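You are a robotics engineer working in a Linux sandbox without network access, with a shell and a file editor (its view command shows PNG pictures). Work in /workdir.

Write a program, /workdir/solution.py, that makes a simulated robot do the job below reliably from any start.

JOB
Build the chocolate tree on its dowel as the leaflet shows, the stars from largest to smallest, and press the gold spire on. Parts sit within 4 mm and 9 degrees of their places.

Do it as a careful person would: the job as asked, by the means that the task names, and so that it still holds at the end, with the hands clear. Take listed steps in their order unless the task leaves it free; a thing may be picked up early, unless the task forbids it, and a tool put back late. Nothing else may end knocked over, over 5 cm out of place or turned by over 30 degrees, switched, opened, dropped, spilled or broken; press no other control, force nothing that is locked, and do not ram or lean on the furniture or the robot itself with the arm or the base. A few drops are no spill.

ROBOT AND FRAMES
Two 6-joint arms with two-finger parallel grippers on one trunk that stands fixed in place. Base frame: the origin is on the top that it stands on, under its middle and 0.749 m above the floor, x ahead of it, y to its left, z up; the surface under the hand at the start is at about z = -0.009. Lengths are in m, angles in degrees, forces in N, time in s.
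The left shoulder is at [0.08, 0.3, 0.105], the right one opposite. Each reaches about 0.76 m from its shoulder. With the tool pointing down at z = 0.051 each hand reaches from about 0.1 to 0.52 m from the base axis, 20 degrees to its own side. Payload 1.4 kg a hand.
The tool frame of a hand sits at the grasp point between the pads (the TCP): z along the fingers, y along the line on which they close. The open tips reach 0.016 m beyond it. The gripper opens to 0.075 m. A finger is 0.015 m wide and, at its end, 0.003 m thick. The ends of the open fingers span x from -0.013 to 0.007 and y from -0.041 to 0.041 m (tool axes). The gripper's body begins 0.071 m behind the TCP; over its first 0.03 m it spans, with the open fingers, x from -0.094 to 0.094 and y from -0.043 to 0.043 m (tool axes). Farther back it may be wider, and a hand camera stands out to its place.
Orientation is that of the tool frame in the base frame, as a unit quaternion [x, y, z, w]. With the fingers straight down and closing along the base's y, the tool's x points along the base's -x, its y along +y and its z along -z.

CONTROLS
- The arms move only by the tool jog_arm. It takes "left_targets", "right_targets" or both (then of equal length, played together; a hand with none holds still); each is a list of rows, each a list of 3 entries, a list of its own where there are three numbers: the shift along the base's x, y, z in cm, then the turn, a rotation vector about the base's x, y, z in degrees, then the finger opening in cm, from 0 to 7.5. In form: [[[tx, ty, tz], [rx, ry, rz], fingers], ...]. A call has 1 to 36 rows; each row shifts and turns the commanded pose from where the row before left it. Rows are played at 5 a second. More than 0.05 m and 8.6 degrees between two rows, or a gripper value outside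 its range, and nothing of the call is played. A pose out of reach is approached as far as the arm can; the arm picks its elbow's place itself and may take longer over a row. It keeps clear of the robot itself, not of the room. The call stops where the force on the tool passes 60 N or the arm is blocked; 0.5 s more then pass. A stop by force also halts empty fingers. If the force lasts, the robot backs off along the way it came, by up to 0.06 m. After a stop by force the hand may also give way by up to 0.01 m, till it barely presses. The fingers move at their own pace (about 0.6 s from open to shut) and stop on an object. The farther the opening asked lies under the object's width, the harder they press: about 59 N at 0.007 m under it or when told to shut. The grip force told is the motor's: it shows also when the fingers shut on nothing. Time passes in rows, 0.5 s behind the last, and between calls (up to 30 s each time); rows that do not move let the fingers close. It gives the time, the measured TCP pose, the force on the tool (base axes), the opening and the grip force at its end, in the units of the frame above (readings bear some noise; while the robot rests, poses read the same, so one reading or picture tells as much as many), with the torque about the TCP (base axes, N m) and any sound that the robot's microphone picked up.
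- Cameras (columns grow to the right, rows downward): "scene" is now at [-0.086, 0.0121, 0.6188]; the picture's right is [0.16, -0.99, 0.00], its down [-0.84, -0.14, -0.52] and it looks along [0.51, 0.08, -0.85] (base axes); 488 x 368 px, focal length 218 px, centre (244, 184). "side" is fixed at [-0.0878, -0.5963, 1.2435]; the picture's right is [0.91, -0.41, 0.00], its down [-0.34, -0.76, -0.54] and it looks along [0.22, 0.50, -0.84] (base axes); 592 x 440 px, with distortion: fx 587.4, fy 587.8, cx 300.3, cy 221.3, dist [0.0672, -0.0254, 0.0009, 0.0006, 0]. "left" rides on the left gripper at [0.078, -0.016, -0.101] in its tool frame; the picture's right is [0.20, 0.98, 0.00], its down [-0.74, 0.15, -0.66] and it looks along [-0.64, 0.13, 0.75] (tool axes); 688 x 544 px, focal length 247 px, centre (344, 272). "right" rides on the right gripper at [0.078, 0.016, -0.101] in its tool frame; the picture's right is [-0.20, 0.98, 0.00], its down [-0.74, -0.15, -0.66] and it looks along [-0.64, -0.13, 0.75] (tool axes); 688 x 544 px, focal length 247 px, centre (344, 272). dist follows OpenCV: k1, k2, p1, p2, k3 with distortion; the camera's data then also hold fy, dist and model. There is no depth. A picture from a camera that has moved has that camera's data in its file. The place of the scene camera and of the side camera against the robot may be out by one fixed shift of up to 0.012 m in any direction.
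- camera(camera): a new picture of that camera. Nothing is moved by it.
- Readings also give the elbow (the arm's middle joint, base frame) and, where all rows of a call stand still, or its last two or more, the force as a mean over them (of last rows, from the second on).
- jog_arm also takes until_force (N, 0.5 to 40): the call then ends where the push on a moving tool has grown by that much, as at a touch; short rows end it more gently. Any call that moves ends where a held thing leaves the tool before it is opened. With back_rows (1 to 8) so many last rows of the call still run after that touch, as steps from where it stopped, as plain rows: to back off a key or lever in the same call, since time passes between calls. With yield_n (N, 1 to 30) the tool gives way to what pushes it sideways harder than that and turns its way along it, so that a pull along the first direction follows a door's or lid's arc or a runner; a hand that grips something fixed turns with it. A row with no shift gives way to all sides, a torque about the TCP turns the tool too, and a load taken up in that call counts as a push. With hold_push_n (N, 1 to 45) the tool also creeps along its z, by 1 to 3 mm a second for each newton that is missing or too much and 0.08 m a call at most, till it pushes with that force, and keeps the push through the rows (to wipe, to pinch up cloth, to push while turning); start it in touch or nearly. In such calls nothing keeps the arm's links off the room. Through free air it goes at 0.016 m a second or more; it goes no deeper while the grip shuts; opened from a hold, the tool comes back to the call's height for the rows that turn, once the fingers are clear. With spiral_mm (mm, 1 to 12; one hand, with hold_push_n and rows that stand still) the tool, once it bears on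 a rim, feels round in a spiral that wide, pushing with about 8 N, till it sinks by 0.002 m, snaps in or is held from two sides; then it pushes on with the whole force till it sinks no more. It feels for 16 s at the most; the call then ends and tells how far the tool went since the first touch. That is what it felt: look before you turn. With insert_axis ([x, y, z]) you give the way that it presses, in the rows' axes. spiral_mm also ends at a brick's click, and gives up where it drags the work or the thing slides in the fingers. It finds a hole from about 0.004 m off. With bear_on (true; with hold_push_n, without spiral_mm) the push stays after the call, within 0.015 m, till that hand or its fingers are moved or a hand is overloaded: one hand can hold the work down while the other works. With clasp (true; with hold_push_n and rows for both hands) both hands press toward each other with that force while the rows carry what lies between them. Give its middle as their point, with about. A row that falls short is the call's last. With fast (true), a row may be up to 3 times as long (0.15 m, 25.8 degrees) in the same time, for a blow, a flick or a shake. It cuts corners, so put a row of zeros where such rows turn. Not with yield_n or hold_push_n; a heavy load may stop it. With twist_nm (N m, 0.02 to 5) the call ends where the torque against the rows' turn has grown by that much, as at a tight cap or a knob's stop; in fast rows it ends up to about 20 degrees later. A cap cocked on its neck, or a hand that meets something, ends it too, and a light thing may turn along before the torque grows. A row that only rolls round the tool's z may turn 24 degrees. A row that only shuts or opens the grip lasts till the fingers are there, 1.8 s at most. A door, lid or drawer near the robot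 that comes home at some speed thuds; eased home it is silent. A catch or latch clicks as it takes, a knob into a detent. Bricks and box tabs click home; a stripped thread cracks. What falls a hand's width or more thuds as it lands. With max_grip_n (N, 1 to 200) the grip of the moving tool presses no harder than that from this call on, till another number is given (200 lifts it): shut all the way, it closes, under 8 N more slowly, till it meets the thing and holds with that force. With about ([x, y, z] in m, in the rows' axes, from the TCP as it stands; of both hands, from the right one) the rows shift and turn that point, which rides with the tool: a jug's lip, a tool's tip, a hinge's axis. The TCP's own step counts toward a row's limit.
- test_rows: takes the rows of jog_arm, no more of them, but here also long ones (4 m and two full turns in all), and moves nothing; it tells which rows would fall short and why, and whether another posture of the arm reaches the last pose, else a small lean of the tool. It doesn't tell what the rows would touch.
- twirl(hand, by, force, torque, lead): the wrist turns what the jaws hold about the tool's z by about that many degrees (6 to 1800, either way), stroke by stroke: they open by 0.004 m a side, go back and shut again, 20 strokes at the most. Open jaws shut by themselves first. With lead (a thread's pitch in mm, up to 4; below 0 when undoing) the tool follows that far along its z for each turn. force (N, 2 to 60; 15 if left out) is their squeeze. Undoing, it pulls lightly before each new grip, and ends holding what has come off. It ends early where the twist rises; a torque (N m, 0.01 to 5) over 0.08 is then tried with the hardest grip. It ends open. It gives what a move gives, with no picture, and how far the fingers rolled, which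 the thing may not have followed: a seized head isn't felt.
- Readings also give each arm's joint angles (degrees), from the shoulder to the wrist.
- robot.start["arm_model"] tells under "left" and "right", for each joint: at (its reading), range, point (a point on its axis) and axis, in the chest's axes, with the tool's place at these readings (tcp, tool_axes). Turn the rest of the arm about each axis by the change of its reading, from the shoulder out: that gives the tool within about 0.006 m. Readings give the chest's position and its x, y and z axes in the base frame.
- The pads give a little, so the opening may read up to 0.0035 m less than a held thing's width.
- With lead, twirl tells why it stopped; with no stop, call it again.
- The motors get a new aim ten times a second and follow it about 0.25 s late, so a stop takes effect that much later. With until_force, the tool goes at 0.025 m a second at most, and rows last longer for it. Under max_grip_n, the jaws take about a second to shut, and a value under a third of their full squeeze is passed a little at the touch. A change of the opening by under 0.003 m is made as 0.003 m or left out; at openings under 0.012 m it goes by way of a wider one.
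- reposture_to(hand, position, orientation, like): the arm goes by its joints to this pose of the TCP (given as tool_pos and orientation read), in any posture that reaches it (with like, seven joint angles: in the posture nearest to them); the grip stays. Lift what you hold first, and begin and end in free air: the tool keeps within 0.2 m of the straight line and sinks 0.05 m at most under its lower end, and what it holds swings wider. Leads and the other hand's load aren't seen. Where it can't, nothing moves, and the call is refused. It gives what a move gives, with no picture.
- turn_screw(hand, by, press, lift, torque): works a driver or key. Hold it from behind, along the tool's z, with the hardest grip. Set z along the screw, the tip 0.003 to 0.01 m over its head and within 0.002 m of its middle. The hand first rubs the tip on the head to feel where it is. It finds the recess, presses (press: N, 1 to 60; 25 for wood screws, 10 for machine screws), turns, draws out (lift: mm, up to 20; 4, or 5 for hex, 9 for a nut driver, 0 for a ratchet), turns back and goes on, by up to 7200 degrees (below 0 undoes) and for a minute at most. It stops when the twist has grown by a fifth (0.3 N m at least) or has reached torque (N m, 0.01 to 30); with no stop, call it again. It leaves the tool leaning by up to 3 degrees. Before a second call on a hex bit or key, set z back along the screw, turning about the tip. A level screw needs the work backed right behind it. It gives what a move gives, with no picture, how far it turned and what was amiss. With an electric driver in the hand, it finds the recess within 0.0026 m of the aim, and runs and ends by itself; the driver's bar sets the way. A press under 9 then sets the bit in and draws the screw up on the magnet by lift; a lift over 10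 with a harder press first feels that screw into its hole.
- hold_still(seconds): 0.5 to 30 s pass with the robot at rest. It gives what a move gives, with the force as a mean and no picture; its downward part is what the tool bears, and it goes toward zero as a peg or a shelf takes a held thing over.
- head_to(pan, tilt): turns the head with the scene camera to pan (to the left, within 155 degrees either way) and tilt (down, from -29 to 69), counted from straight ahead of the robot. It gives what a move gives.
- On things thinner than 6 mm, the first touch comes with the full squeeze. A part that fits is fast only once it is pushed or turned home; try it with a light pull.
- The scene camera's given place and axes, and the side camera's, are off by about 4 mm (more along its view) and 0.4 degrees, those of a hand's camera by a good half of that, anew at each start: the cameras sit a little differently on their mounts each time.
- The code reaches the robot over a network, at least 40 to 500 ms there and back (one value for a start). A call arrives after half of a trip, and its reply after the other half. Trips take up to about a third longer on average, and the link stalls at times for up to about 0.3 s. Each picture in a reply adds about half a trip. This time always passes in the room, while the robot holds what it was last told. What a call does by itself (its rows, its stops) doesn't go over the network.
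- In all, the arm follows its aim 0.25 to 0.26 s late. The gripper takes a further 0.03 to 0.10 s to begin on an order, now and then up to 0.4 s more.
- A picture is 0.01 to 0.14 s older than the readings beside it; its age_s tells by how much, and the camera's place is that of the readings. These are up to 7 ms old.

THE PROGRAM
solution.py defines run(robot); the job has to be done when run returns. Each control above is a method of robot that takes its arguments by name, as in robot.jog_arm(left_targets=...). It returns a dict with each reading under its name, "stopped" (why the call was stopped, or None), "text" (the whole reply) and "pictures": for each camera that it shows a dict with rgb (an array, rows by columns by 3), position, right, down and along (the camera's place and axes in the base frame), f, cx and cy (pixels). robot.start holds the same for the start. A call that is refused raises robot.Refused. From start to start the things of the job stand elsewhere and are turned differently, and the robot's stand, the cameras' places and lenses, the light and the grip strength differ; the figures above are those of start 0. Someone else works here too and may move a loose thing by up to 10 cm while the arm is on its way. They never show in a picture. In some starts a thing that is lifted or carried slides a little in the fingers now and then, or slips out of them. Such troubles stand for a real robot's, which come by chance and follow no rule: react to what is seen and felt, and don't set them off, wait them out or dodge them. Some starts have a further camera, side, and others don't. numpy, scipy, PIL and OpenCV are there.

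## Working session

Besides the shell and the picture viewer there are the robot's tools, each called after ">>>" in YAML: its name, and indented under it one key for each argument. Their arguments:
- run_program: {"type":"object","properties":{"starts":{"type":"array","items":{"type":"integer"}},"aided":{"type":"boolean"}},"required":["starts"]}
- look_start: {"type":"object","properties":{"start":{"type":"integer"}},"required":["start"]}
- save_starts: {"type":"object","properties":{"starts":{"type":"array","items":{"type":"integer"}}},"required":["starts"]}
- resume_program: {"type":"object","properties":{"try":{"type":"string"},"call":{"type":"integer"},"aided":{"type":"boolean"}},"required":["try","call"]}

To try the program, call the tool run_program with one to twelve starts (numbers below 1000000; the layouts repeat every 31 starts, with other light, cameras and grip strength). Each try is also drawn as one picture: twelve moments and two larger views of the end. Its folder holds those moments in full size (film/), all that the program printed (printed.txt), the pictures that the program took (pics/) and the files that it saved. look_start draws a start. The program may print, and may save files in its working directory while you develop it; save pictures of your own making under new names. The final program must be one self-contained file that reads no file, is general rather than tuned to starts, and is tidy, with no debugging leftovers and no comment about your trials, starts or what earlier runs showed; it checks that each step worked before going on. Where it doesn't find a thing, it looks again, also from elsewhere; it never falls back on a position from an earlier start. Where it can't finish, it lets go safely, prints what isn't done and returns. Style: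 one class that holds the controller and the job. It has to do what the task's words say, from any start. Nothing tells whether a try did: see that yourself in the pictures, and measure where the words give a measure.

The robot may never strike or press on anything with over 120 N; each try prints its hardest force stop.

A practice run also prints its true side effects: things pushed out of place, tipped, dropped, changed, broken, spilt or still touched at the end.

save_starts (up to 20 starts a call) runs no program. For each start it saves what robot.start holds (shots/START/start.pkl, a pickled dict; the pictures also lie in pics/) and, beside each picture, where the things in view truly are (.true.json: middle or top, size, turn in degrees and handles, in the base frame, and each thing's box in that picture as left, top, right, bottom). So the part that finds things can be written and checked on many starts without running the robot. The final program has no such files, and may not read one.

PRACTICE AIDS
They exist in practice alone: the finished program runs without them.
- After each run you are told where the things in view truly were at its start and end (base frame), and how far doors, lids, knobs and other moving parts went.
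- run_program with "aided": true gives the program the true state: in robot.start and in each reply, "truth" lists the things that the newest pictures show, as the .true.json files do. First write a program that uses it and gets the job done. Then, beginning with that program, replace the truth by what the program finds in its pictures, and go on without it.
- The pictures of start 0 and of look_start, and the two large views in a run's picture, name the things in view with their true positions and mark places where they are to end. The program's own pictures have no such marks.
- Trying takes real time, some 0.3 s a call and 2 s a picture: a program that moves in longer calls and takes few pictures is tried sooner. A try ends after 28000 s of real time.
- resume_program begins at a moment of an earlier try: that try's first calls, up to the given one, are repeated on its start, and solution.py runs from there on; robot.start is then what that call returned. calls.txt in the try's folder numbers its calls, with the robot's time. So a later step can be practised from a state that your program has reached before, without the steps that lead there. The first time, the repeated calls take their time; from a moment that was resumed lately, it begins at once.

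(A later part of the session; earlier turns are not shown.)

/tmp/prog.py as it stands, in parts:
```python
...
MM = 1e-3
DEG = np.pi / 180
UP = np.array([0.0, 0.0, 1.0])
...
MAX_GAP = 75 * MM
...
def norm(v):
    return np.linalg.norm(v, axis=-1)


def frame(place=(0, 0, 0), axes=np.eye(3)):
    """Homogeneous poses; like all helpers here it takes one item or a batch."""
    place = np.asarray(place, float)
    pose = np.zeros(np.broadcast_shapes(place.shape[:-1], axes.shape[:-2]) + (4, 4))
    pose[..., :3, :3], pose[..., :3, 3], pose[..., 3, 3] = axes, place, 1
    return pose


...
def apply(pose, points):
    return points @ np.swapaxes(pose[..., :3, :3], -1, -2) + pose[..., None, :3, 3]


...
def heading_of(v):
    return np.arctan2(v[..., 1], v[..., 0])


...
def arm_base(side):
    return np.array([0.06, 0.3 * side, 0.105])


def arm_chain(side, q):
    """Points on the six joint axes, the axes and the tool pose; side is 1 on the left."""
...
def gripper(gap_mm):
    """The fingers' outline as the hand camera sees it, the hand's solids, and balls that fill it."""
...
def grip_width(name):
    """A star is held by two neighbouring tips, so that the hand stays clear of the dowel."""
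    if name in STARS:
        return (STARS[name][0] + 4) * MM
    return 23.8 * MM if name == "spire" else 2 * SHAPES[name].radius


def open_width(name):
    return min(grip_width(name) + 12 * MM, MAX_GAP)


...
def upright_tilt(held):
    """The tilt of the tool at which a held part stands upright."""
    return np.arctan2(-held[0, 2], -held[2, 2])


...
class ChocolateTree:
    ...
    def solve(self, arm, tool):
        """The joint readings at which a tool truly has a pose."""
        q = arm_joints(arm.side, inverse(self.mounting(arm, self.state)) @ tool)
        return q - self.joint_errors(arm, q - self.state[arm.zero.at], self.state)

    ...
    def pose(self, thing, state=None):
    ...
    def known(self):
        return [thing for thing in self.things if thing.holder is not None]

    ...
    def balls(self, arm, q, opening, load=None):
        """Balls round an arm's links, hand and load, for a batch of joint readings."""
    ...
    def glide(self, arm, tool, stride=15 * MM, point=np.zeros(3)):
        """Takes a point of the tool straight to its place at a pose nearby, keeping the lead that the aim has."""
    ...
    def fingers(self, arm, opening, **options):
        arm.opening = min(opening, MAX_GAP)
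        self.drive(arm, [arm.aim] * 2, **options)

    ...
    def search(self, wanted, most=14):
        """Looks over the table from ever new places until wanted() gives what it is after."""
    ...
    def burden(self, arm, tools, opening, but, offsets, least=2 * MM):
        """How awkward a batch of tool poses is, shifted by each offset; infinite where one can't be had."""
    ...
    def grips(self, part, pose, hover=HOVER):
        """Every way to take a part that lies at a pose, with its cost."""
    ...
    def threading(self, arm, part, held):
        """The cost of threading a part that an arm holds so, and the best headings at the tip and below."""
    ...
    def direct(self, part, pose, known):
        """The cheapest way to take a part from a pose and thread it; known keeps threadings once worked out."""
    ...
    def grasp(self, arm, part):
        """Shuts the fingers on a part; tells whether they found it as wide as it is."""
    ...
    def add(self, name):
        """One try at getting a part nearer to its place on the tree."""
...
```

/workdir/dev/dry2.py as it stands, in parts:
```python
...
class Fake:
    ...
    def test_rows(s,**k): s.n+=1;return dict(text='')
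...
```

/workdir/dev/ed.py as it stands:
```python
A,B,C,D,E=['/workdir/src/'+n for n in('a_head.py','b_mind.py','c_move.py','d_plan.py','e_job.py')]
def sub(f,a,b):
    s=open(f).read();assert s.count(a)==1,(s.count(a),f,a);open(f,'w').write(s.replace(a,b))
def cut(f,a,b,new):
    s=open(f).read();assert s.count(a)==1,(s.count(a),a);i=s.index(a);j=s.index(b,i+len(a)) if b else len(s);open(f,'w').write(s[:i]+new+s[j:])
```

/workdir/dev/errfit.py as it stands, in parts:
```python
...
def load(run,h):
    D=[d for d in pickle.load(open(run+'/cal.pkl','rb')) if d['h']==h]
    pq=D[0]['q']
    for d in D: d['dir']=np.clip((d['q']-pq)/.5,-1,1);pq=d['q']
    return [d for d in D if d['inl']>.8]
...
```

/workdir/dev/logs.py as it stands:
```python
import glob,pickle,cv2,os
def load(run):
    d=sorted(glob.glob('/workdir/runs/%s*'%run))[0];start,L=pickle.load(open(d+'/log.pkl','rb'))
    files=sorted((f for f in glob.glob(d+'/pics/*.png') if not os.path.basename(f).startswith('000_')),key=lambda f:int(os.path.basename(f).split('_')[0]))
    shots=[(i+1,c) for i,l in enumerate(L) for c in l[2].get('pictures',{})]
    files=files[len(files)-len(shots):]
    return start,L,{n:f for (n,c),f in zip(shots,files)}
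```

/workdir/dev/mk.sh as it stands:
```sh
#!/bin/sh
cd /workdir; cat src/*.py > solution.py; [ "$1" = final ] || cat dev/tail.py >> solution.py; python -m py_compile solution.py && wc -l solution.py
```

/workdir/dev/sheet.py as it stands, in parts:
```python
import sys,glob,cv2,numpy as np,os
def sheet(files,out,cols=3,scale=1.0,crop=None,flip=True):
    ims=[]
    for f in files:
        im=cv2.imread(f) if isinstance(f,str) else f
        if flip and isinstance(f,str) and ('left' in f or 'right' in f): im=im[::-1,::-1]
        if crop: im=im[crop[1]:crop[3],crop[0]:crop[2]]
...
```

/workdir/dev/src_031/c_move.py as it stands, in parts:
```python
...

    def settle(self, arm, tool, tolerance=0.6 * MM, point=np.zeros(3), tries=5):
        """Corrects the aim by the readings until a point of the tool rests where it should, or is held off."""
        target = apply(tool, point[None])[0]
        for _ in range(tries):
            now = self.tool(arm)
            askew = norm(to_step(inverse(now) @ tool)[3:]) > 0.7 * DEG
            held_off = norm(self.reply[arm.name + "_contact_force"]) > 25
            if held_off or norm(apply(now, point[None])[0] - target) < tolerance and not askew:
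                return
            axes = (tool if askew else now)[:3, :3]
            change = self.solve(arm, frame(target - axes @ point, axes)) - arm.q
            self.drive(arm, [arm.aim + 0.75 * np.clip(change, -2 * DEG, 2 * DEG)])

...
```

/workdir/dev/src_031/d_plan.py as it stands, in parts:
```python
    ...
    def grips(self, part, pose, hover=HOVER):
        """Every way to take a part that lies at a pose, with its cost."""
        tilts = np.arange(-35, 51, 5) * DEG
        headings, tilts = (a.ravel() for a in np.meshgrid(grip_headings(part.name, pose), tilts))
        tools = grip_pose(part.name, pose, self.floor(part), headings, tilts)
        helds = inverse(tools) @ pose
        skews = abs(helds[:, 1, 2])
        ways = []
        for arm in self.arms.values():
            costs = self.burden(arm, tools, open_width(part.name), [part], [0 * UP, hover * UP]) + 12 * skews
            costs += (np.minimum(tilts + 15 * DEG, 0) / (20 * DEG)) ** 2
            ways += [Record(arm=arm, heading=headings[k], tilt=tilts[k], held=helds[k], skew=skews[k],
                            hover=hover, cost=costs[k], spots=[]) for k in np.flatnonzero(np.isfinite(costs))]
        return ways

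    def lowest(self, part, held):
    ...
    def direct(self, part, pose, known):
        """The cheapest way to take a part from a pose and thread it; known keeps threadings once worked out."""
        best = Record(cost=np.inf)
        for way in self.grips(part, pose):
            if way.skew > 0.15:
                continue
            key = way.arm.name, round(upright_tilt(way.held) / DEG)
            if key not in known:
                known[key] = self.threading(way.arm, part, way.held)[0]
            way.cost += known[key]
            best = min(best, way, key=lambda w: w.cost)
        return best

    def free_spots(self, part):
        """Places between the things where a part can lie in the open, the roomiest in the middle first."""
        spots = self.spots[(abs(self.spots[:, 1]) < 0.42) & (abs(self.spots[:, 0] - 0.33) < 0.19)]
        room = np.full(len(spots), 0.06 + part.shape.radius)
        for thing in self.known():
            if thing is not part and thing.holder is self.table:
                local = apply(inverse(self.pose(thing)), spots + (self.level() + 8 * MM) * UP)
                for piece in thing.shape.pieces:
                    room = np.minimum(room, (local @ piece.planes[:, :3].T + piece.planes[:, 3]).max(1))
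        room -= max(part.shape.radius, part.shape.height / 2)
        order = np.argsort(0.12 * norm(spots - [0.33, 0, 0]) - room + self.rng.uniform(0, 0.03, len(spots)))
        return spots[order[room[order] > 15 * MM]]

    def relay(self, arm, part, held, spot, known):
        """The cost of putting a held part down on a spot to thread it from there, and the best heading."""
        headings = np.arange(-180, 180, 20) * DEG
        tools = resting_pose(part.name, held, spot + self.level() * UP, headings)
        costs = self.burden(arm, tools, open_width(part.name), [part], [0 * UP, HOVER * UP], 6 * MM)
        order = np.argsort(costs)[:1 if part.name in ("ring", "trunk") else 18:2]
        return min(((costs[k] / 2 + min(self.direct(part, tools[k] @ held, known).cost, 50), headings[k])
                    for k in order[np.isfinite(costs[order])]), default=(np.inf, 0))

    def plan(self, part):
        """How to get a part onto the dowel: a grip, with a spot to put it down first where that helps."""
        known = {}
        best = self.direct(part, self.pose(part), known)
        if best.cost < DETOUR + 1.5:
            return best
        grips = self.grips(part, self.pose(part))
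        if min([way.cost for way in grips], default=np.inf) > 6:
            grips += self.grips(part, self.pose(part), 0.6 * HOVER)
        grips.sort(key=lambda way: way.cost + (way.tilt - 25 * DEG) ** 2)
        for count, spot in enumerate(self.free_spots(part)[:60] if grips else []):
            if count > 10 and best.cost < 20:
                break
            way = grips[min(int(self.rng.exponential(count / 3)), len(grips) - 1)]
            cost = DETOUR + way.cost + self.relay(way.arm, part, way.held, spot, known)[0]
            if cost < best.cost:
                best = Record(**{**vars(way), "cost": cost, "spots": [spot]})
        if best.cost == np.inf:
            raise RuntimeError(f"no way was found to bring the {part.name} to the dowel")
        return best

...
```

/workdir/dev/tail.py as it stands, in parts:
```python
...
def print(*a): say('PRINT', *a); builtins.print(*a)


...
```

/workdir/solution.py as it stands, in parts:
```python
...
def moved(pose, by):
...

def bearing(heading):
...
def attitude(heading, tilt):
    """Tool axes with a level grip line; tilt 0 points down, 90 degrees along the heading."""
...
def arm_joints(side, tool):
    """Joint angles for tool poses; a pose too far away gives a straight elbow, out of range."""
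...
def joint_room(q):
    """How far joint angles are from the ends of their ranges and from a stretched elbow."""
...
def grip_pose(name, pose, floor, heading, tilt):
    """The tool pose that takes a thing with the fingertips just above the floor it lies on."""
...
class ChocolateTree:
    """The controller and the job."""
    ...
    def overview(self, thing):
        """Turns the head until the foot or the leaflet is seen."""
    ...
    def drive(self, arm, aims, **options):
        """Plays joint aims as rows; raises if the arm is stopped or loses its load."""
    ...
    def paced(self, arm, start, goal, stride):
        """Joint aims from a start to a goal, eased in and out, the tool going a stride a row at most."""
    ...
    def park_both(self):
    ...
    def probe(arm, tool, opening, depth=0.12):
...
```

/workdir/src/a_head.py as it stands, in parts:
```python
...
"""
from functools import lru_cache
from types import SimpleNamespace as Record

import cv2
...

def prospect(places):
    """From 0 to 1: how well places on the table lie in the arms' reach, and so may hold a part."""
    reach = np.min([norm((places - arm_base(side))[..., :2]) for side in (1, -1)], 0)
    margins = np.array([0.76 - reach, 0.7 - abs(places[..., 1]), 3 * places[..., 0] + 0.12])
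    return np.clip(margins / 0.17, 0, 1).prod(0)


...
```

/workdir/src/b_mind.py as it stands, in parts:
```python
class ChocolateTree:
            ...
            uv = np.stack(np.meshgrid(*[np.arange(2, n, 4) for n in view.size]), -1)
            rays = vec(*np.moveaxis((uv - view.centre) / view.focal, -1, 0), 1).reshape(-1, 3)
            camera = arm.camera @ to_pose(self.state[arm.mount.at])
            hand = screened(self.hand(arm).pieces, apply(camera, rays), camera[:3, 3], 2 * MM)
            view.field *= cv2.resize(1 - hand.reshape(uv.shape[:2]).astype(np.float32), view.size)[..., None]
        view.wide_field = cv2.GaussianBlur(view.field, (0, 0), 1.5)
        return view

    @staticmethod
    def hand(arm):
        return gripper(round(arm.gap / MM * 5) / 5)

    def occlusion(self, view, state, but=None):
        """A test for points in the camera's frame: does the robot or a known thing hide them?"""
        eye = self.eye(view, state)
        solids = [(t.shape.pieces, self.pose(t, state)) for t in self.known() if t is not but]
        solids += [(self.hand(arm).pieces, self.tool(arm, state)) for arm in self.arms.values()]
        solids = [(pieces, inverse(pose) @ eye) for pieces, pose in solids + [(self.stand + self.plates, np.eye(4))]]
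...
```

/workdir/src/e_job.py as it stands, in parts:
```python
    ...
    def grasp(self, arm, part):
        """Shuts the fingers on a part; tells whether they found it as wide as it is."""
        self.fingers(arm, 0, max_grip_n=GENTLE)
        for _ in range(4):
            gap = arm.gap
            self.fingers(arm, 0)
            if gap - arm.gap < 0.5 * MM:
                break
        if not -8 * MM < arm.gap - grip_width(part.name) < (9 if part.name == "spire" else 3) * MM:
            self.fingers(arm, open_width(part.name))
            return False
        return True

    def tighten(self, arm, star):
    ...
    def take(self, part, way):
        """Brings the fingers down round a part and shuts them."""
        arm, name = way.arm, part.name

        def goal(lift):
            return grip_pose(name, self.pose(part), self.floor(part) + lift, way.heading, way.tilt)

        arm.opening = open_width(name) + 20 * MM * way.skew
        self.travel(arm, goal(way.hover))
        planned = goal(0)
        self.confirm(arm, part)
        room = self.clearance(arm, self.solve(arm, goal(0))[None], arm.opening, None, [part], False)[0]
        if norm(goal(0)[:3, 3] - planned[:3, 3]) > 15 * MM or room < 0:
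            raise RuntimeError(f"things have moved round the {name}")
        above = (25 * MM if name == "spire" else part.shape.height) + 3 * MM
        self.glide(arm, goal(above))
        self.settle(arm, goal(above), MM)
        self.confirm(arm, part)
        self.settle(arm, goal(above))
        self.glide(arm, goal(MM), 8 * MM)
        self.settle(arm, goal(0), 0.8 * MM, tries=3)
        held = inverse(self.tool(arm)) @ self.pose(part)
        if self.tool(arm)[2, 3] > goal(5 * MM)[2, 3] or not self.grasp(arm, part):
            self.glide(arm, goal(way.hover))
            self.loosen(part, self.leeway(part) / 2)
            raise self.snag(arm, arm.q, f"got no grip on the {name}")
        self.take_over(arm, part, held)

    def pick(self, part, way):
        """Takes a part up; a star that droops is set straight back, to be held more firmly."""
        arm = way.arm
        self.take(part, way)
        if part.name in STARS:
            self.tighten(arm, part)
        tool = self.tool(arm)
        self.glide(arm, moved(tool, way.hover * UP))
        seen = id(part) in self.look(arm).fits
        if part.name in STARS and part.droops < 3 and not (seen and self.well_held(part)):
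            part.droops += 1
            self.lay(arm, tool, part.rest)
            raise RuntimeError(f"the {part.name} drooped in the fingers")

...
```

>>> run_program:
  starts: [29]
  aided: true

```text
start 29: the program ran to its end; ended at 32 s after 80 calls; force stops 0; side effects: none; picture: runs/034_start29/film.png
truly, at the start (base frame, m): marble tree foot middle [0.377, 0.009, 0.097], turned -104.0 degrees; chocolate trunk middle [0.23, 0.122, 0.007], turned 108.0 degrees; chocolate star middle [0.36, -0.426, 0.0], turned -45.0 degrees; white chocolate ring middle [0.477, 0.305, 0.001], turned 61.0 degrees; chocolate star middle [0.402, 0.204, 0.0], turned -82.0 degrees; white chocolate ring middle [0.201, -0.09, 0.001], turned -68.0 degrees; chocolate star middle [0.272, 0.429, 0.0], turned -64.0 degrees; white chocolate ring middle [0.38, -0.299, 0.001], turned 28.0 degrees; chocolate star middle [0.379, -0.169, 0.0], turned 67.0 degrees; white chocolate ring middle [0.092, -0.18, 0.001], turned 61.0 degrees; chocolate star middle [0.211, 0.275, 0.0], turned 3.0 degrees; white chocolate ring middle [0.501, 0.221, 0.001], turned 62.0 degrees; chocolate star middle [0.276, -0.234, 0.0], turned -98.0 degrees; gold spire middle [0.532, -0.114, 0.008], turned -45.0 degrees; chocolate tree leaflet middle [0.635, 0.326, 0.127], turned -91.0 degrees
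truly, at the end (base frame, m): marble tree foot middle [0.377, 0.009, 0.097], turned -104.0 degrees; chocolate trunk middle [0.23, 0.122, 0.007], turned 108.0 degrees; chocolate star middle [0.36, -0.426, 0.0], turned -45.0 degrees; white chocolate ring middle [0.477, 0.305, 0.001], turned 61.0 degrees; chocolate star middle [0.402, 0.204, 0.0], turned -82.0 degrees; white chocolate ring middle [0.201, -0.09, 0.001], turned -68.0 degrees; chocolate star middle [0.272, 0.429, 0.0], turned -64.0 degrees; white chocolate ring middle [0.38, -0.299, 0.001], turned 28.0 degrees; chocolate star middle [0.379, -0.169, 0.0], turned 67.0 degrees; white chocolate ring middle [0.092, -0.18, 0.001], turned 61.0 degrees; chocolate star middle [0.211, 0.275, 0.0], turned 3.0 degrees; white chocolate ring middle [0.501, 0.221, 0.001], turned 62.0 degrees; chocolate star middle [0.276, -0.234, 0.0], turned -98.0 degrees; gold spire middle [0.532, -0.114, 0.008], turned -45.0 degrees
left
-20 [None, None, None, None, None, None, None, 0]
0 [None, None, None, None, None, None, None, None]
20 [None, None, 30, 60, 70, None, None, None]
35 [None, 55, 0, 55, 65, 65, None, None]
50 [None, 50, 0, 55, 65, 60, None, None]
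65 [None, 45, 0, 55, 80, 60, None, None]
tip map
0.02 [999, 999, 110, 60, 65, 999, 999, 999, 999]
0.06 [50, 50, 45, 10, 55, 999, 999, 999, 999]
0.09 [0, 0, 0, 60, 65, 65, 999, 999, 999]
0.11 [0, 0, 0, 60, 65, 65, 95, 115, 999]
0.13 [0, 0, 0, 20, 65, 65, 65, 115, 999]
0.15 [0, 0, 0, 0, 5, 20, 35, 70, 110]
```

```bash
cd /workdir/dev; cat > pr.py <<'E'
from common import *
import re
O=pickle.load(open('/workdir/runs/034_start29/probe.pkl','rb'))
for n,op,aims,t in O:
    T=arm_chain(1,aims[-1])[2]
    t=re.sub(r'(row \d+), [\d, ]*, (\d+)',r'\1..\2',t).replace("the arm would meet the robot's body","body").replace('no clear posture reaches the last pose from here','NCP').replace('left hand would fall short','FS').replace('degrees about the base axes','').replace('it does with the tool turned by','')
    print((T[:3,3]*1e3).round(),'h%d a%d'%(round(heading_of(np.cross(T[:3,1],UP))/DEG),round(np.arctan2(-T[2,0],-T[2,2])/DEG)),t[:130])
E
python pr.py | sed -n '1,19p;29,73p' | cut -c1-170
```

```text
[  96. -178.   13.] h30 a-20 every row is in reach
[  93. -178.   13.] h-120 a20 FS: row 30..35 (row 30: the arm would meet the other arm; short by 0.005 m and 0.0 degrees; NCP;  [-14.0, -3.0, 4.0] )
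[  92. -178.   13.] h-90 a20 FS: row 24..35 (row 24: body; short by 0.004 m and 0.0 degrees; NCP)
[  91. -178.   13.] h-60 a20 FS: row 22..35 (row 22: the arm would meet the other arm; short by 0.005 m and 0.0 degrees; NCP)
[  96. -178.   13.] h-150 a35 FS: row 25..35 (row 25: body; short by 0.004 m and 0.0 degrees; NCP;  [-13.0, 5.0, 6.0] )
[  94. -176.   13.] h-120 a35 every row is in reach
[  92. -175.   13.] h-90 a35 FS: row 25..35 (row 25: body; short by 0.005 m and 0.0 degrees; NCP;  [-11.0, 9.0, -6.0] )
[  90. -176.   13.] h-60 a35 FS: row 23..35 (row 23: body; short by 0.003 m and 0.0 degrees; NCP)
[  88. -178.   13.] h-30 a35 FS: row 23..35 (row 23: body; short by 0.003 m and 0.0 degrees; NCP)
[  98. -176.   11.] h-150 a50 FS: row 26..35 (row 26: body; short by 0.005 m and 0.0 degrees; another posture of the arm reaches the last pose)
[  96. -174.   11.] h-120 a50 every row is in reach
[  92. -173.   11.] h-90 a50 FS: row 25..35 (row 25: body; short by 0.005 m and 0.0 degrees; another posture of the arm reaches the last pose)
[  88. -174.   11.] h-60 a50 FS: row 23..35 (row 23: body; short by 0.003 m and 0.0 degrees; NCP)
[  86. -176.   11.] h-30 a50 FS: row 24..35 (row 24: body; short by 0.005 m and 0.0 degrees; NCP)
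[  99. -176.    9.] h-150 a65 FS: row 27..33 (row 27: body; short by 0.005 m and 0.0 degrees; another posture of the arm reaches the last pose)
[  96. -173.    9.] h-120 a65 every row is in reach
[  92. -171.    9.] h-90 a65 FS: row 25..35 (row 25: body; short by 0.004 m and 0.0 degrees; another posture of the arm reaches the last pose)
[  88. -173.    9.] h-60 a65 FS: row 20..35 (row 20: body; short by 0.005 m and 0.0 degrees; NCP;  [-6.0, 11.0, -27.0] )
[  85. -176.    9.] h-30 a65 FS: row 24..35 (row 24: body; short by 0.005 m and 0.0 degrees; NCP)
[  60. -130.    8.] h-90 a35 FS: row 26..35 (row 26: body; short by 0.005 m and 0.0 degrees; NCP;  [0.0, 12.0, -9.0] )
[  60. -145.    8.] h-90 a35 FS: row 26..35 (row 26: body; short by 0.005 m and 0.0 degrees; NCP;  [0.0, 12.0, -9.0] )
[  60. -160.    8.] h-90 a35 FS: row 27..35 (row 27: body; short by 0.005 m and 0.0 degrees; NCP;  [0.0, 12.0, -9.0] )
[  60. -175.    8.] h-90 a35 FS: row 34, 35 (row 34: body; short by 0.004 m and 0.0 degrees; NCP;  [0.0, 12.0, -9.0] )
[  60. -190.    8.] h-90 a35 FS: row 25..35 (row 25: body; short by 0.005 m and 0.0 degrees; NCP;  [-15.0, 0.0, 0.0] )
[  60. -205.    8.] h-90 a35 FS: row 11..35 (row 11: the arm would meet the other arm; short by 0.01 m and 1.0 degrees; NCP)
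[  60. -220.    8.] h-90 a35 FS: row 10..35 (row 10: the arm would meet the other arm; short by 0.011 m and 1.0 degrees; NCP)
[  60. -235.    8.] h-90 a35 FS: row 10..35 (row 10: the arm would meet the other arm; short by 0.018 m and 2.0 degrees; NCP)
[  60. -250.    8.] h-90 a35 FS: row 9..35 (row 9: the arm would meet the other arm; short by 0.007 m and 1.0 degrees; NCP)
[  90. -130.    8.] h-90 a35 every row is in reach
[  90. -145.    8.] h-90 a35 every row is in reach
[  90. -160.    8.] h-90 a35 every row is in reach
[  90. -175.    8.] h-90 a35 FS: row 24..35 (row 24: body; short by 0.005 m and 0.0 degrees; NCP;  [-15.0, 0.0, 0.0] )
[  90. -190.    8.] h-90 a35 FS: row 23..35 (row 23: body; short by 0.005 m and 0.0 degrees; NCP)
[  90. -205.    8.] h-90 a35 FS: row 23..35 (row 23: body; short by 0.005 m and 0.0 degrees; NCP)
[  90. -220.    8.] h-90 a35 FS: row 11..35 (row 11: the arm would meet the other arm; short by 0.006 m and 1.0 degrees; NCP)
[  90. -235.    8.] h-90 a35 FS: row 11..35 (row 11: the arm would meet the other arm; short by 0.015 m and 1.0 degrees; NCP)
[  90. -250.    8.] h-90 a35 FS: row 10..35 (row 10: the arm would meet the other arm; short by 0.004 m and 0.0 degrees; NCP)
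[ 110. -130.    8.] h-90 a35 every row is in reach
[ 110. -145.    8.] h-90 a35 every row is in reach
[ 110. -160.    8.] h-90 a35 every row is in reach
[ 110. -175.    8.] h-90 a35 FS: row 24..35 (row 24: body; short by 0.005 m and 0.0 degrees; NCP;  [-11.0, 9.0, -6.0] )
[ 110. -190.    8.] h-90 a35 FS: row 23..35 (row 23: body; short by 0.005 m and 0.0 degrees; NCP)
[ 110. -205.    8.] h-90 a35 FS: row 23..35 (row 23: body; short by 0.005 m and 0.0 degrees; NCP)
[ 110. -220.    8.] h-90 a35 FS: row 17..35 (row 17: the arm would meet the other arm; short by 0.004 m and 0.0 degrees; NCP)
[ 110. -235.    8.] h-90 a35 FS: row 13..35 (row 13: the arm would meet the other arm; short by 0.004 m and 0.0 degrees; NCP)
[ 110. -250.    8.] h-90 a35 FS: row 11..35 (row 11: the arm would meet the other arm; short by 0.015 m and 1.0 degrees; NCP)
[ 130. -130.    8.] h-90 a35 every row is in reach
[ 130. -145.    8.] h-90 a35 every row is in reach
[ 130. -160.    8.] h-90 a35 every row is in reach
[ 130. -175.    8.] h-90 a35 FS: row 32..35 (row 32: body; short by 0.004 m and 0.0 degrees; NCP;  [0.0, 12.0, -9.0] )
[ 130. -190.    8.] h-90 a35 FS: row 23..35 (row 23: body; short by 0.004 m and 0.0 degrees; NCP;  [0.0, 25.0, -17.0] )
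[ 130. -205.    8.] h-90 a35 FS: row 23..35 (row 23: body; short by 0.005 m and 0.0 degrees; NCP)
[ 130. -220.    8.] h-90 a35 FS: row 23..35 (row 23: body; short by 0.005 m and 0.0 degrees; NCP)
[ 130. -235.    8.] h-90 a35 FS: row 13..35 (row 13: the arm would meet the other arm; short by 0.005 m and 0.0 degrees; NCP)
[ 130. -250.    8.] h-90 a35 FS: row 11..35 (row 11: the arm would meet the other arm; short by 0.01 m and 1.0 degrees; NCP)
[ 150. -130.    8.] h-90 a35 every row is in reach
[ 150. -145.    8.] h-90 a35 every row is in reach
[ 150. -160.    8.] h-90 a35 every row is in reach
[ 150. -175.    8.] h-90 a35 every row is in reach
[ 150. -190.    8.] h-90 a35 FS: row 35 (row 35: body; short by 0.005 m and 0.0 degrees; NCP;  [0.0, 12.0, -9.0] )
[ 150. -205.    8.] h-90 a35 FS: row 32..35 (row 32: body; short by 0.005 m and 0.0 degrees; NCP;  [0.0, 12.0, -9.0] )
[ 150. -220.    8.] h-90 a35 FS: row 29..35 (row 29: body; short by 0.004 m and 0.0 degrees; NCP;  [-11.0, 9.0, -6.0] )
[ 150. -235.    8.] h-90 a35 FS: row 22..35 (row 22: the arm would meet the other arm; short by 0.005 m and 0.0 degrees; NCP;  [0.0, 25.0, -17.0] )
[ 150. -250.    8.] h-90 a35 FS: row 14..35 (row 14: the arm would meet the other arm; short by 0.005 m and 0.0 degrees; NCP;  [0.0, 25.0, -17.0] )
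```

```bash
cd /workdir/dev; cat > pr2.py <<'E'
from replay import *
import re
from scipy.optimize import least_squares
O=pickle.load(open('/workdir/runs/034_start29/probe.pkl','rb'))
D=[]
for n,op,aims,t in O:
    m=re.search(r'\(row (\d+): ([^;]*); short by ([\d.]+)',t);b=gripper(round(op*1e3)).balls
    if m and 'body' in m[2] and int(m[1])>11:
        T=arm_chain(1,aims[int(m[1])-1])[2];D.append(('hit',apply(T,b[:,:3]),b[:,3],float(m[3]),T,'p'))
    elif not m:
        T=arm_chain(1,aims[-1])[2];D.append(('ok',apply(T,b[:,:3]),b[:,3],.003,T,'p'))
for d in sorted(glob.glob('/workdir/runs/03[0-3]_*')):
    run=os.path.basename(d)
    try: st,L,F=load(run)
    except Exception: continue
    for i,(n,a,r) in enumerate(L):
        t=r.get('text','')
        if n!='jog_arm' or not t: continue
        h=list(a)[0].split('_')[0];T=frame(r[h+'_tool_pos'],Rotation.from_quat(r[h+'_orientation']).as_matrix());b=gripper(round(r[h+'_finger_gap']*1e3)).balls;P=apply(T,b[:,:3])
        if norm((P*[1,np.sign(T[1,3]),1]-[.06,.3,.03])).min()>.16: continue
        if "robot's body" in t: D.append(('hit',P,b[:,3],0,T,run[1:]))
        elif 'out of reach' not in t: D.append(('ok',P,b[:,3],0.002,T,run[1:]))
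pickle.dump(D,open('keep.pkl','wb'))
def dist(p,d):
    P=np.abs(d[1]*[1,np.sign(d[4][1,3]),1]-[.06,.3,-1])-[p[0],p[1],1+p[2]]
    v=norm(np.maximum(P,0))+np.minimum(P.max(1),0)-d[2];return v.min()-p[3]+d[3],v.argmin()
def res(p): return [(dist(p,d)[0] if d[0]=='hit' else min(dist(p,d)[0],0)*(1 if d[5]=='p' else .3))*1e3 for d in D]
s=least_squares(res,[.04,.1,.06,.01],loss='soft_l1',x_scale=.01);print(s.x*1e3)
seen=set()
for d in D:
    e,k=dist(s.x,d);T=d[4]
    if (d[0]=='hit' and abs(e)>.004 or e<-.004) and (d[5]=='p' or (d[0],d[5],k) not in seen): seen.add((d[0],d[5],k));print(d[0],d[5],(T[:3,3]*1e3).round(),'h%d a%d'%(round(heading_of(np.cross(T[:3,1],UP))/DEG),round(np.arctan2(-T[2,0],-T[2,2])/DEG)),'%.0f'%(e*1e3),gripper(0).balls[k]*1e3)
print(sum(d[0]=='hit' for d in D),len(D))
E
python pr2.py
```

```text
[ 82.541 158.044  98.868 -42.18 ]
hit p [  88. -173.   84.] h-60 a65 20 [ 4.   1.2 13.   2.5]
hit p [  20. -160.  113.] h-90 a35 46 [ 4.   1.2 13.   2.5]
hit p [  60. -130.   53.] h-90 a35 38 [-34.   6. -27.   9.]
hit p [  60. -145.   53.] h-90 a35 26 [-24.    4.  -14.    6.5]
hit p [  60. -160.   48.] h-90 a35 13 [-16.    3.   -3.    4.5]
hit p [  60. -175.   13.] h-90 a35 -7 [-34.   6. -27.   9.]
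hit p [  60. -190.   58.] h-90 a35 -8 [ 4.   1.2 13.   2.5]
hit p [ 110. -175.   63.] h-90 a35 10 [-9. -2.  6.  3.]
hit p [ 110. -190.   68.] h-90 a35 10 [ 3.5 -2.   6.   3. ]
hit p [ 110. -205.   68.] h-90 a35 10 [ 3.5 -2.   6.   3. ]
hit p [ 130. -175.   23.] h-90 a35 13 [-25.  -9. -42.  12.]
hit p [ 130. -190.   68.] h-90 a35 23 [  0.   -4.  -14.    6.5]
hit p [ 130. -205.   68.] h-90 a35 24 [  0.   -4.  -14.    6.5]
hit p [ 130. -220.   68.] h-90 a35 24 [  0.   -4.  -14.    6.5]
hit p [ 150. -190.    8.] h-90 a35 21 [-10. -32. -86.  19.]
hit p [ 150. -205.   23.] h-90 a35 28 [-10. -32. -86.  19.]
hit p [ 150. -220.   38.] h-90 a35 29 [ -6. -11. -58.  14.]
ok 31_start10 [  87. -428.   63.] h-3 a27 -6 [ 4.   1.2 13.   2.5]
hit 31_start10 [  87. -427.   62.] h-3 a27 -9 [ 4.   1.2 13.   2.5]
ok 31_start10 [ 129. -412.   25.] h-122 a33 -4 [-24.   -4.  -14.    6.5]
ok 31_start10 [ 130. -414.   12.] h-122 a33 -9 [-34.  -6. -27.   9.]
ok 31_start20 [ 232. -195.   17.] h-4 a34 -8 [  83.  -26. -106.   13.]
ok 31_start20 [ 232. -196.   14.] h-4 a34 -9 [  91.   -9. -115.   13.]
hit 31_start21 [  99. -152.   32.] h2 a33 -4 [ -2.  -6. -27.   9.]
ok 31_start25 [ 142. -435.   19.] h-123 a30 -4 [-18.  -6. -27.   9.]
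ok 32_start28 [157. 188.  40.] h14 a45 -7 [  83.   26. -106.   13.]
hit 32_start28 [156. 189.  25.] h14 a45 -11 [  83.   26. -106.   13.]
hit 32_start35 [ 115. -427.   32.] h-2 a28 -4 [ -2.   6. -27.   9.]
ok 32_start35 [ 126. -430.   19.] h-138 a32 -4 [-34.  -6. -27.   9.]
hit 32_start35 [  71. -167.   76.] h-169 a35 5 [ 4.   1.2 13.   2.5]
ok 33_start39 [ 239. -446.   24.] h-3 a36 -5 [  91.   26. -115.   13.]
ok 33_start45 [233. 221.  13.] h15 a34 -10 [  91.    9. -115.   13.]
hit 33_start60 [  88. -187.   77.] h-31 a43 5 [ 4.  -1.2 13.   2.5]
56 2164
```

```bash
cd /workdir; cat src/*.py > solution.py; cat >> solution.py <<'E'

import re, pickle
def run(robot):
    J = ChocolateTree(robot)
    J.overview(J.leaflet); J.overview(J.foot); J.park_both()
    J.state[:] *= 0
    out = []
    def probe(arm, tool, opening, h, back=0.048):
        arm.opening = opening
        b = -bearing(h)
        top = arm_joints(arm.side, moved(tool, back * b + np.array([0.12, 0.08, 0.04, 0])[:, None] * UP))
        low = arm_joints(arm.side, moved(tool, np.linspace(back, back - 0.072, 25)[1:, None] * b))
        if joint_room(np.r_[low[:18], top[2:]]).min() < 0: return '  .'
        aims = np.r_[np.linspace(arm.aim, top[0], 9)[1:-1], top, low]
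        t = robot.test_rows(**{arm.name + "_targets": J.rows(arm, aims)})["text"]
        out.append((arm.name, opening, aims, t))
        m = re.search(r'fall short: row ([\d, ]+)', t)
        if not m: return ' 24'
        rows = [int(x) for x in m[1].replace(',', ' ').split()]
        rows = [r for r in rows if r > 10]
        if not rows: return ' 24'
        return '%3d' % ((rows[0] - 12) * 3 - 48) + ('o' if 'other arm' in t else '' if 'body' in t else 'x') if rows[0] > 11 else '  #'
    ring = frame((0.092, -0.18, -0.006))
    print('right', list(range(60, 241, 15)))
    for tilt in (-35, -20, 0, 20, 35, 50):
        print(tilt, *[probe(J.arms['right'], grip_pose('ring', ring, -0.006, h * DEG, tilt * DEG), 0.04, h * DEG) for h in range(-60, 241, 15)])
    a = J.arms['left']
    via = arm_joints(1, frame((0.25, 0.15, 0.33), attitude(-40 * DEG, 45 * DEG)))
    end = arm_joints(1, frame((0.16, -0.1, 0.25), attitude(-75 * DEG, 45 * DEG)))
    J.drive(a, np.r_[J.paced(a, a.aim, via, 0.03), J.paced(a, via, end, 0.03)])
    for op in (0.04, 0.07):
        print('left', op, list(range(-180, -29, 15)))
        for tilt in (20, 35, 50, 65, 80):
            print(tilt, *[probe(a, grip_pose('ring', ring, -0.006, h * DEG, tilt * DEG), op, h * DEG) for h in range(-180, -29, 15)])
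    pickle.dump(out, open('probe.pkl', 'wb'))
E
python -m py_compile solution.py
```

```text
(no output)
```

>>> run_program:
  starts: [29]
  aided: true

```text
start 29: the program ran to its end; ended at 52 s after 174 calls; force stops 0; side effects: none; picture: runs/035_start29/film.png
truly, at the start (base frame, m): marble tree foot middle [0.377, 0.009, 0.097], turned -104.0 degrees; chocolate trunk middle [0.23, 0.122, 0.007], turned 108.0 degrees; chocolate star middle [0.36, -0.426, 0.0], turned -45.0 degrees; white chocolate ring middle [0.477, 0.305, 0.001], turned 61.0 degrees; chocolate star middle [0.402, 0.204, 0.0], turned -82.0 degrees; white chocolate ring middle [0.201, -0.09, 0.001], turned -68.0 degrees; chocolate star middle [0.272, 0.429, 0.0], turned -64.0 degrees; white chocolate ring middle [0.38, -0.299, 0.001], turned 28.0 degrees; chocolate star middle [0.379, -0.169, 0.0], turned 67.0 degrees; white chocolate ring middle [0.092, -0.18, 0.001], turned 61.0 degrees; chocolate star middle [0.211, 0.275, 0.0], turned 3.0 degrees; white chocolate ring middle [0.501, 0.221, 0.001], turned 62.0 degrees; chocolate star middle [0.276, -0.234, 0.0], turned -98.0 degrees; gold spire middle [0.532, -0.114, 0.008], turned -45.0 degrees; chocolate tree leaflet middle [0.635, 0.326, 0.127], turned -91.0 degrees
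truly, at the end (base frame, m): marble tree foot middle [0.377, 0.009, 0.097], turned -104.0 degrees; chocolate trunk middle [0.23, 0.122, 0.007], turned 108.0 degrees; chocolate star middle [0.36, -0.426, 0.0], turned -45.0 degrees; white chocolate ring middle [0.477, 0.305, 0.001], turned 61.0 degrees; chocolate star middle [0.402, 0.204, 0.0], turned -82.0 degrees; white chocolate ring middle [0.201, -0.09, 0.001], turned -68.0 degrees; chocolate star middle [0.272, 0.429, 0.0], turned -64.0 degrees; white chocolate ring middle [0.38, -0.299, 0.001], turned 28.0 degrees; chocolate star middle [0.379, -0.169, 0.0], turned 67.0 degrees; white chocolate ring middle [0.092, -0.18, 0.001], turned 61.0 degrees; chocolate star middle [0.211, 0.275, 0.0], turned 3.0 degrees; white chocolate ring middle [0.501, 0.221, 0.001], turned 62.0 degrees; chocolate star middle [0.276, -0.234, 0.0], turned -98.0 degrees; gold spire middle [0.532, -0.114, 0.008], turned -45.0 degrees
right [60, 75, 90, 105, 120, 135, 150, 165, 180, 195, 210, 225, 240]
-35   #   #   #   #   #   #   #   #   #   #   #   #   #   #   #   #   #   #   #   #   .
-20   #   #   #   #   #   #   #   #   #   #   #   #   #   #   #   #   #   #   #   .   .
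0   .   .   #   #   #   #   #   #   #   #   #   #   #   #   #   #   #   .   .   .   .
20   .   .   .   .   #   #   #   #   #   #   #   #   #   #   #   .   .   .   .   .   .
35   .   .   .   .   .   .   #   #   #   .   #   #   #   .   .   .   .   .   .   .   .
50   .   .   .   .   .   .   .   .   .   .   .   .   .   .   .   .   .   .   .   .   .
left 0.04 [-180, -165, -150, -135, -120, -105, -90, -75, -60, -45, -30]
20   . -45x -33x -18o  -9o  -3 -18   #   #   #   #
35   . -15x  -9o   6o  24   3  -3   #   # -36   #
50   .  -3x   6  24  24  18   3   #   #   #   #
65   .   .  15  24  24  24  18   #   #   #   #
80   .   .  24  24  24  24  24   #   #   #   #
left 0.07 [-180, -165, -150, -135, -120, -105, -90, -75, -60, -45, -30]
20   . -45x -33x -18o  -9o  -3 -18   #   #   #   #
35   . -15x  -9o   6o  24   3  -3   #   # -36   #
50   .  -3x   6  24  24  18   3   #   #   #   #
65   .   .  15  24  24  24  18   #   #   #   #
80   .   .  24  24  24  24  24   #   #   #   #
```

```bash
cd /workdir/dev; sed -i "s/^O=pickle.load(open('\/workdir\/runs\/034_start29\/probe.pkl','rb'))/O=sum([pickle.load(open('\/workdir\/runs\/03%d_start29\/probe.pkl'%k,'rb')) for k in (4,5)],[])/; s/gripper(round(op\*1e3))/gripper(75)/; s/^for n,op,aims,t in O:/for n,op,aims,t in [o for o in O if o[0]=='left']:/; s/loss='soft_l1'/loss='cauchy',f_scale=2/; s/\[.04,.1,.06,.01\]/[.035,.1,.05,.01]/" pr2.py; python pr2.py
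```

```text
[ 76.896 143.482  94.644 -37.082]
hit p [  92. -178.   68.] h-90 a20 9 [-9. -2.  6.  3.]
hit p [  96. -178.   63.] h-150 a35 8 [-9.  2.  6.  3.]
hit p [  92. -175.   63.] h-90 a35 10 [-9. -2.  6.  3.]
hit p [  98. -176.   56.] h-150 a50 10 [-3.   1.2 13.   2.5]
hit p [  92. -173.   61.] h-90 a50 11 [-3.  -1.2 13.   2.5]
hit p [  99. -176.   49.] h-150 a65 10 [-3.   1.2 13.   2.5]
hit p [  92. -171.   59.] h-90 a65 11 [-3.  -1.2 13.   2.5]
hit p [  88. -173.   84.] h-60 a65 19 [ 4.  -1.2 13.   2.5]
hit p [  20. -160.  113.] h-90 a35 45 [ 4.   1.2 13.   2.5]
hit p [  20. -175.   63.] h-90 a35 10 [-9.  2.  6.  3.]
hit p [  60. -130.   53.] h-90 a35 47 [-34.   6. -27.   9.]
hit p [  60. -145.   53.] h-90 a35 33 [-34.   6. -27.   9.]
hit p [  60. -160.   48.] h-90 a35 20 [-24.    4.  -14.    6.5]
hit p [  90. -175.   63.] h-90 a35 10 [-9. -2.  6.  3.]
hit p [ 110. -175.   63.] h-90 a35 10 [-9. -2.  6.  3.]
hit p [  92. -181.   13.] h-105 a35 6 [-34.  -6. -27.   9.]
hit p [  65. -153.   13.] h-45 a35 -5 [-34.  -6. -27.   9.]
hit p [  84. -185.    9.] h-150 a65 -5 [-3.   1.2 13.   2.5]
hit p [  92. -192.    9.] h-90 a65 -11 [-3.  -1.2 13.   2.5]
ok p [  80. -187.    5.] h-150 a80 -12 [-3.   1.2 13.   2.5]
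ok p [  92. -194.    5.] h-90 a80 -14 [-3.  -1.2 13.   2.5]
hit p [  92. -181.   13.] h-105 a35 6 [-34.  -6. -27.   9.]
hit p [  65. -153.   13.] h-45 a35 -5 [-34.  -6. -27.   9.]
hit p [  84. -185.    9.] h-150 a65 -5 [-3.   1.2 13.   2.5]
hit p [  92. -192.    9.] h-90 a65 -11 [-3.  -1.2 13.   2.5]
ok p [  80. -187.    5.] h-150 a80 -12 [-3.   1.2 13.   2.5]
ok p [  92. -194.    5.] h-90 a80 -14 [-3.  -1.2 13.   2.5]
hit 31_start10 [  87. -427.   62.] h-3 a27 -6 [ 4.   1.2 13.   2.5]
ok 31_start10 [ 130. -414.   12.] h-122 a33 -5 [-25.  -9. -42.  12.]
ok 31_start20 [ 232. -195.   17.] h-4 a34 -8 [  83.  -26. -106.   13.]
ok 31_start20 [ 232. -196.   14.] h-4 a34 -9 [  91.   -9. -115.   13.]
hit 31_start23 [ 78. 131.  41.] h-136 a48 5 [ -4.  -9. -42.  12.]
hit 32_start35 [  71. -167.   76.] h-169 a35 4 [ 4.   1.2 13.   2.5]
ok 33_start39 [ 239. -446.   24.] h-3 a36 -6 [  91.   26. -115.   13.]
ok 33_start45 [233. 221.  13.] h15 a34 -10 [  91.   26. -115.   13.]
hit 33_start60 [  88. -187.   77.] h-31 a43 4 [ 4.  -1.2 13.   2.5]
76 2206
```

```bash
cd /workdir/dev; cat > pr3.py <<'E'
from common import *
from scipy.optimize import least_squares
D=pickle.load(open('keep.pkl','rb'))
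T=np.array([d[4] for d in D]);hit=np.array([d[0]=='hit' for d in D]);pen=np.array([d[3] for d in D]);probe=np.array([d[5]=='p' for d in D])
P=np.array([d[1] for d in D]);R=D[0][2];gap=norm(P[:,21]-P[:,41])-2.4e-3
sg=np.sign(T[:,1,3])
def cap(X,p):
    X=X*np.c_[sg*0+1,sg,sg*0+1][:,None]-[.06+p[3],.3,p[1]];X[...,1]=np.maximum(abs(X[...,1])-p[0],0);return norm(X)-p[2]
def d1(p): return cap(P,p)-R
def d2(p):
    f=p[4:].reshape(-1,4);B=np.concatenate([(f[None,:,:3]+gap[:,None,None]*[0,.5,0])*[1,s,1] for s in (1,-1)],1)
    X=np.einsum('nij,nkj->nki',T[:,:3,:3],B)+T[:,None,:3,3]
    return np.c_[cap(X,p)-np.tile(f[:,3],2),d1(p)[:,:21]]
for f,x0 in ((d1,[.07,.03,.06,0]),(d2,[.07,.03,.05,0,-.007,.003,0,.016,-.025,.007,-.03,.03])):
    def e(p): return (f(p).min(1)+pen)*1e3
    def res(p): v=e(p);return np.where(hit,v,np.minimum(v,0)*np.where(probe,1,.4))
    rng=np.random.default_rng(0)
    s=min((least_squares(res,x0+rng.normal(size=len(x0))*.005,loss='cauchy',f_scale=2,x_scale=.01,max_nfev=60) for _ in range(6)),key=lambda s:s.cost);print((s.x*1e3).round(1),s.cost);v=e(s.x);k=f(s.x).argmin(1);seen=set()
    for i in np.flatnonzero(hit&(abs(v)>4)|(v<-4)):
        key=(D[i][0],D[i][5],k[i],tuple((T[i,:3,3]*1e3).round()) if probe[i] else 0)
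        if key not in seen and f is d2 or key not in seen and abs(v[i])>7: seen.add(key);print('  ',D[i][0],D[i][5],(T[i,:3,3]*1e3).round(),'h%d a%d'%(round(heading_of(np.cross(T[i,:3,1],UP))/DEG),round(np.arctan2(-T[i,2,0],-T[i,2,2])/DEG)),'%.0f'%v[i],k[i])
E
python pr3.py
```

```text
[104.2  43.8  18.8   7.3] 293.1192842539923
   hit p [  96. -178.   63.] h-150 a35 24 21
   hit p [  98. -176.   56.] h-150 a50 24 21
   hit p [  99. -176.   49.] h-150 a65 24 21
   hit p [  88. -173.   84.] h-60 a65 15 42
   hit p [  20. -160.  113.] h-90 a35 49 22
   hit p [  60. -130.   53.] h-90 a35 48 23
   hit p [  60. -145.   53.] h-90 a35 35 21
   hit p [  60. -160.   48.] h-90 a35 24 23
   hit p [  60. -175.   13.] h-90 a35 15 29
   hit p [  60. -190.   58.] h-90 a35 15 22
   hit p [ 130. -190.   68.] h-90 a35 9 42
   hit p [ 130. -205.   68.] h-90 a35 10 42
   hit p [ 130. -220.   68.] h-90 a35 10 42
   hit p [ 150. -190.    8.] h-90 a35 14 56
   hit p [ 150. -205.   23.] h-90 a35 15 57
   hit p [ 150. -220.   38.] h-90 a35 19 54
   hit p [  90. -181.   11.] h-150 a50 19 29
   hit p [  84. -185.    9.] h-150 a65 20 29
   hit 32_start28 [156. 189.  25.] h14 a45 10 12
   hit 32_start35 [ 115. -427.   32.] h-2 a28 12 37
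   hit 33_start60 [  96. -188.   73.] h-151 a35 9 41
[ 93.8  64.5   4.6  14.6 -25.5  -1.8 -15.2  36.3 -20.2   0.6 -45.4  38.7] 182.92732784574386
   hit p [  98. -176.   56.] h-150 a50 7 0
   hit p [  92. -173.   61.] h-90 a50 7 2
   hit p [  86. -176.   66.] h-30 a50 -5 2
   hit p [  99. -176.   49.] h-150 a65 11 0
   hit p [  92. -171.   59.] h-90 a65 11 2
   hit p [  88. -173.   84.] h-60 a65 19 2
   hit p [  85. -176.   64.] h-30 a65 -5 2
   hit p [  20. -160.  113.] h-90 a35 49 0
   hit p [  60. -130.   53.] h-90 a35 33 0
   hit p [  60. -145.   53.] h-90 a35 20 0
   hit p [  60. -160.   48.] h-90 a35 5 0
   hit p [  60. -190.   58.] h-90 a35 -6 0
   hit p [ 110. -175.   63.] h-90 a35 -4 2
   hit p [ 110. -190.   68.] h-90 a35 -5 2
   hit p [ 110. -205.   68.] h-90 a35 -5 2
   hit p [ 130. -175.   23.] h-90 a35 -6 2
   hit p [ 150. -190.    8.] h-90 a35 8 3
   hit p [  92. -163.   13.] h-90 a20 4 2
   hit 32_start28 [156. 189.  25.] h14 a45 12 12
   ok 32_start34 [ 111. -179.   33.] h-106 a55 -5 2
   hit 32_start35 [  71. -167.   76.] h-169 a35 4 0
   hit 33_start9 [208. 308.  56.] h-33 a45 -7 21
```

```bash
cd /workdir/dev; cat > e4.py <<'E'
from ed import *
sub(A,'''from functools import lru_cache
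''','''from functools import lru_cache
from itertools import islice
''')
sub(A,'''def prospect(places):
    """From 0 to 1: how well places on the table lie in the arms' reach, and so may hold a part."""
    reach = np.min([norm((places - arm_base(side))[..., :2]) for side in (1, -1)], 0)
    margins = np.array([0.76 - reach,''','''def base_distance(places):
    return np.min([norm((places - arm_base(side))[..., :2]) for side in (1, -1)], 0)


def prospect(places):
    """From 0 to 1: how well places on the table lie in the arms' reach, and so may hold a part."""
    margins = np.array([0.76 - base_distance(places),''')
sub(C,'''    @staticmethod
    def snag(''','''    def admitted(self, arm, tools):
        """Whether the robot, which keeps well clear of its own body, lets the hand have all of some poses."""
        trials = ({arm.name + "_targets": self.rows(arm, np.linspace(arm.aim, q, 5)[1:])} for q in self.solve(arm, tools))
        return not any("no clear posture" in self.robot.test_rows(**trial)["text"] for trial in trials)

    @staticmethod
    def snag(''')
sub(C,'''    def settle(self,''','''    def rise(self, arm, height):
        """Lifts a hand, drawn back first where the robot's body is in the way; gives the pose that it rose from."""
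        tool = self.tool(arm)
        for _ in range(5):
            if self.admitted(arm, moved(tool, np.outer([0.6, 1, 0.3], height * UP))):
                break
            tool = moved(tool, 10 * MM * np.cross(UP, tool[:3, 1]) + 0.5 * MM * UP)
            self.glide(arm, tool)
        self.glide(arm, moved(tool, height * UP))
        return tool

    def settle(self,''')
sub(D,'''        ways = []
        for arm in self.arms.values():
            costs = self.burden(arm, tools, open_width(part.name), [part], [0 * UP, hover * UP]) + 12 * skews
            costs += (np.minimum(tilts + 15 * DEG, 0) / (20 * DEG)) ** 2
            ways += [Record(arm=arm, heading=headings[k], tilt=tilts[k], held=helds[k], skew=skews[k],
                            hover=hover, cost=costs[k], spots=[]) for k in np.flatnonzero(np.isfinite(costs))]
        return ways
''','''        # Right beside an arm's base, the fingers may have to be spread round its corner.
        openings = {open_width(part.name)} | ({MAX_GAP} if base_distance(pose[:3, 3]) < 0.15 else set())
        ways = []
        for arm, opening in product(self.arms.values(), openings):
            costs = self.burden(arm, tools, opening, [part], [0 * UP, hover * UP]) + 12 * skews
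            costs += (np.minimum(tilts + 15 * DEG, 0) / (20 * DEG)) ** 2 + (opening > min(openings))
            ways += [Record(arm=arm, heading=headings[k], tilt=tilts[k], tool=tools[k], held=helds[k], skew=skews[k],
                            opening=min(opening + 20 * MM * skews[k], MAX_GAP), hover=hover, cost=costs[k], spots=[])
                     for k in np.flatnonzero(np.isfinite(costs))]
        return ways

    def viable(self, way):
        """Whether the robot lets its hand come down to a grip, with a little room to spare."""
        arm, place = way.arm, way.tool[:3, 3]
        if arm.opening != way.opening:
            self.fingers(arm, way.opening)
        spare = 4 * MM * bearing(heading_of(arm_base(np.sign(place[1])) - place))
        return self.admitted(arm, moved(way.tool, np.outer([0.6, 0, 1], way.hover * UP) + spare))
''')
sub(A,'import islice','import islice, product')
cut(D,'''        """The cheapest way to take a part''','''    def free_spots''','''        """The ways to take a part from a pose and thread it, cheapest first; known keeps threadings worked out."""
        ways = [way for way in self.grips(part, pose) if way.skew < 0.15]
        for way in ways:
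            key = way.arm.name, round(upright_tilt(way.held) / DEG)
            if key not in known:
                known[key] = self.threading(way.arm, part, way.held)[0]
            way.cost += known[key]
        return sorted((way for way in ways if way.cost < np.inf), key=lambda way: way.cost)

''')
cut(D,'''        return min(((costs[k] / 2''','''    def plan''','''        options = [(np.inf, 0)]
        for k in order[np.isfinite(costs[order])]:
            onward = [way.cost for way in self.direct(part, tools[k] @ held, known)]
            options.append((costs[k] / 2 + min(onward + [50]), headings[k]))
        return min(options)

''')
sub(D,'''        best = self.direct(part, self.pose(part), known)
''','''        best = next(filter(self.viable, self.direct(part, self.pose(part), known)), Record(cost=np.inf))
''')
sub(D,'''        for count, spot in enumerate(''','''        grips = list(islice(filter(self.viable, grips), 12))
        for count, spot in enumerate(''')
sub(E,'''        if not -8 * MM < arm.gap - grip_width(part.name) < (9 if part.name == "spire" else 3) * MM:
            self.fingers(arm, open_width(part.name))
            return False
        return True
''','''        return -8 * MM < arm.gap - grip_width(part.name) < (9 if part.name == "spire" else 3) * MM
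''')
sub(E,'''open_width(name) + 20 * MM * way.skew''','way.opening')
sub(E,'''not self.grasp(arm, part):
''','''not self.grasp(arm, part):
            self.fingers(arm, way.opening)
''')
sub(E,'''        tool = self.tool(arm)
        self.glide(arm, moved(tool, way.hover * UP))
''','''        tool = self.rise(arm, way.hover)
''')
E
python e4.py; cd ..; sh dev/mk.sh; grep -n "PLAN 67" runs/033_start29/dev.txt; sed -n 670,678p runs/033_start29/calls.txt | cut -c1-100
```

```text
2040 solution.py
156:PLAN 676 t932 ring left h255 a35 cost 1.8  [  8.6 -18.6]
158:PLAN 677 t932 ring left h255 a45 cost 2.2  [  8.6 -18.6]
160:PLAN 678 t932 ring left h225 a35 cost 2.5  [  8.6 -18.6]
670 921.4 s jog_arm
671 924.1 s jog_arm
672 924.3 s camera
673 924.9 s test_rows
674 928.4 s jog_arm
675 928.7 s test_rows
676 932.4 s jog_arm
677 932.8 s test_rows
678 933.3 s test_rows
```

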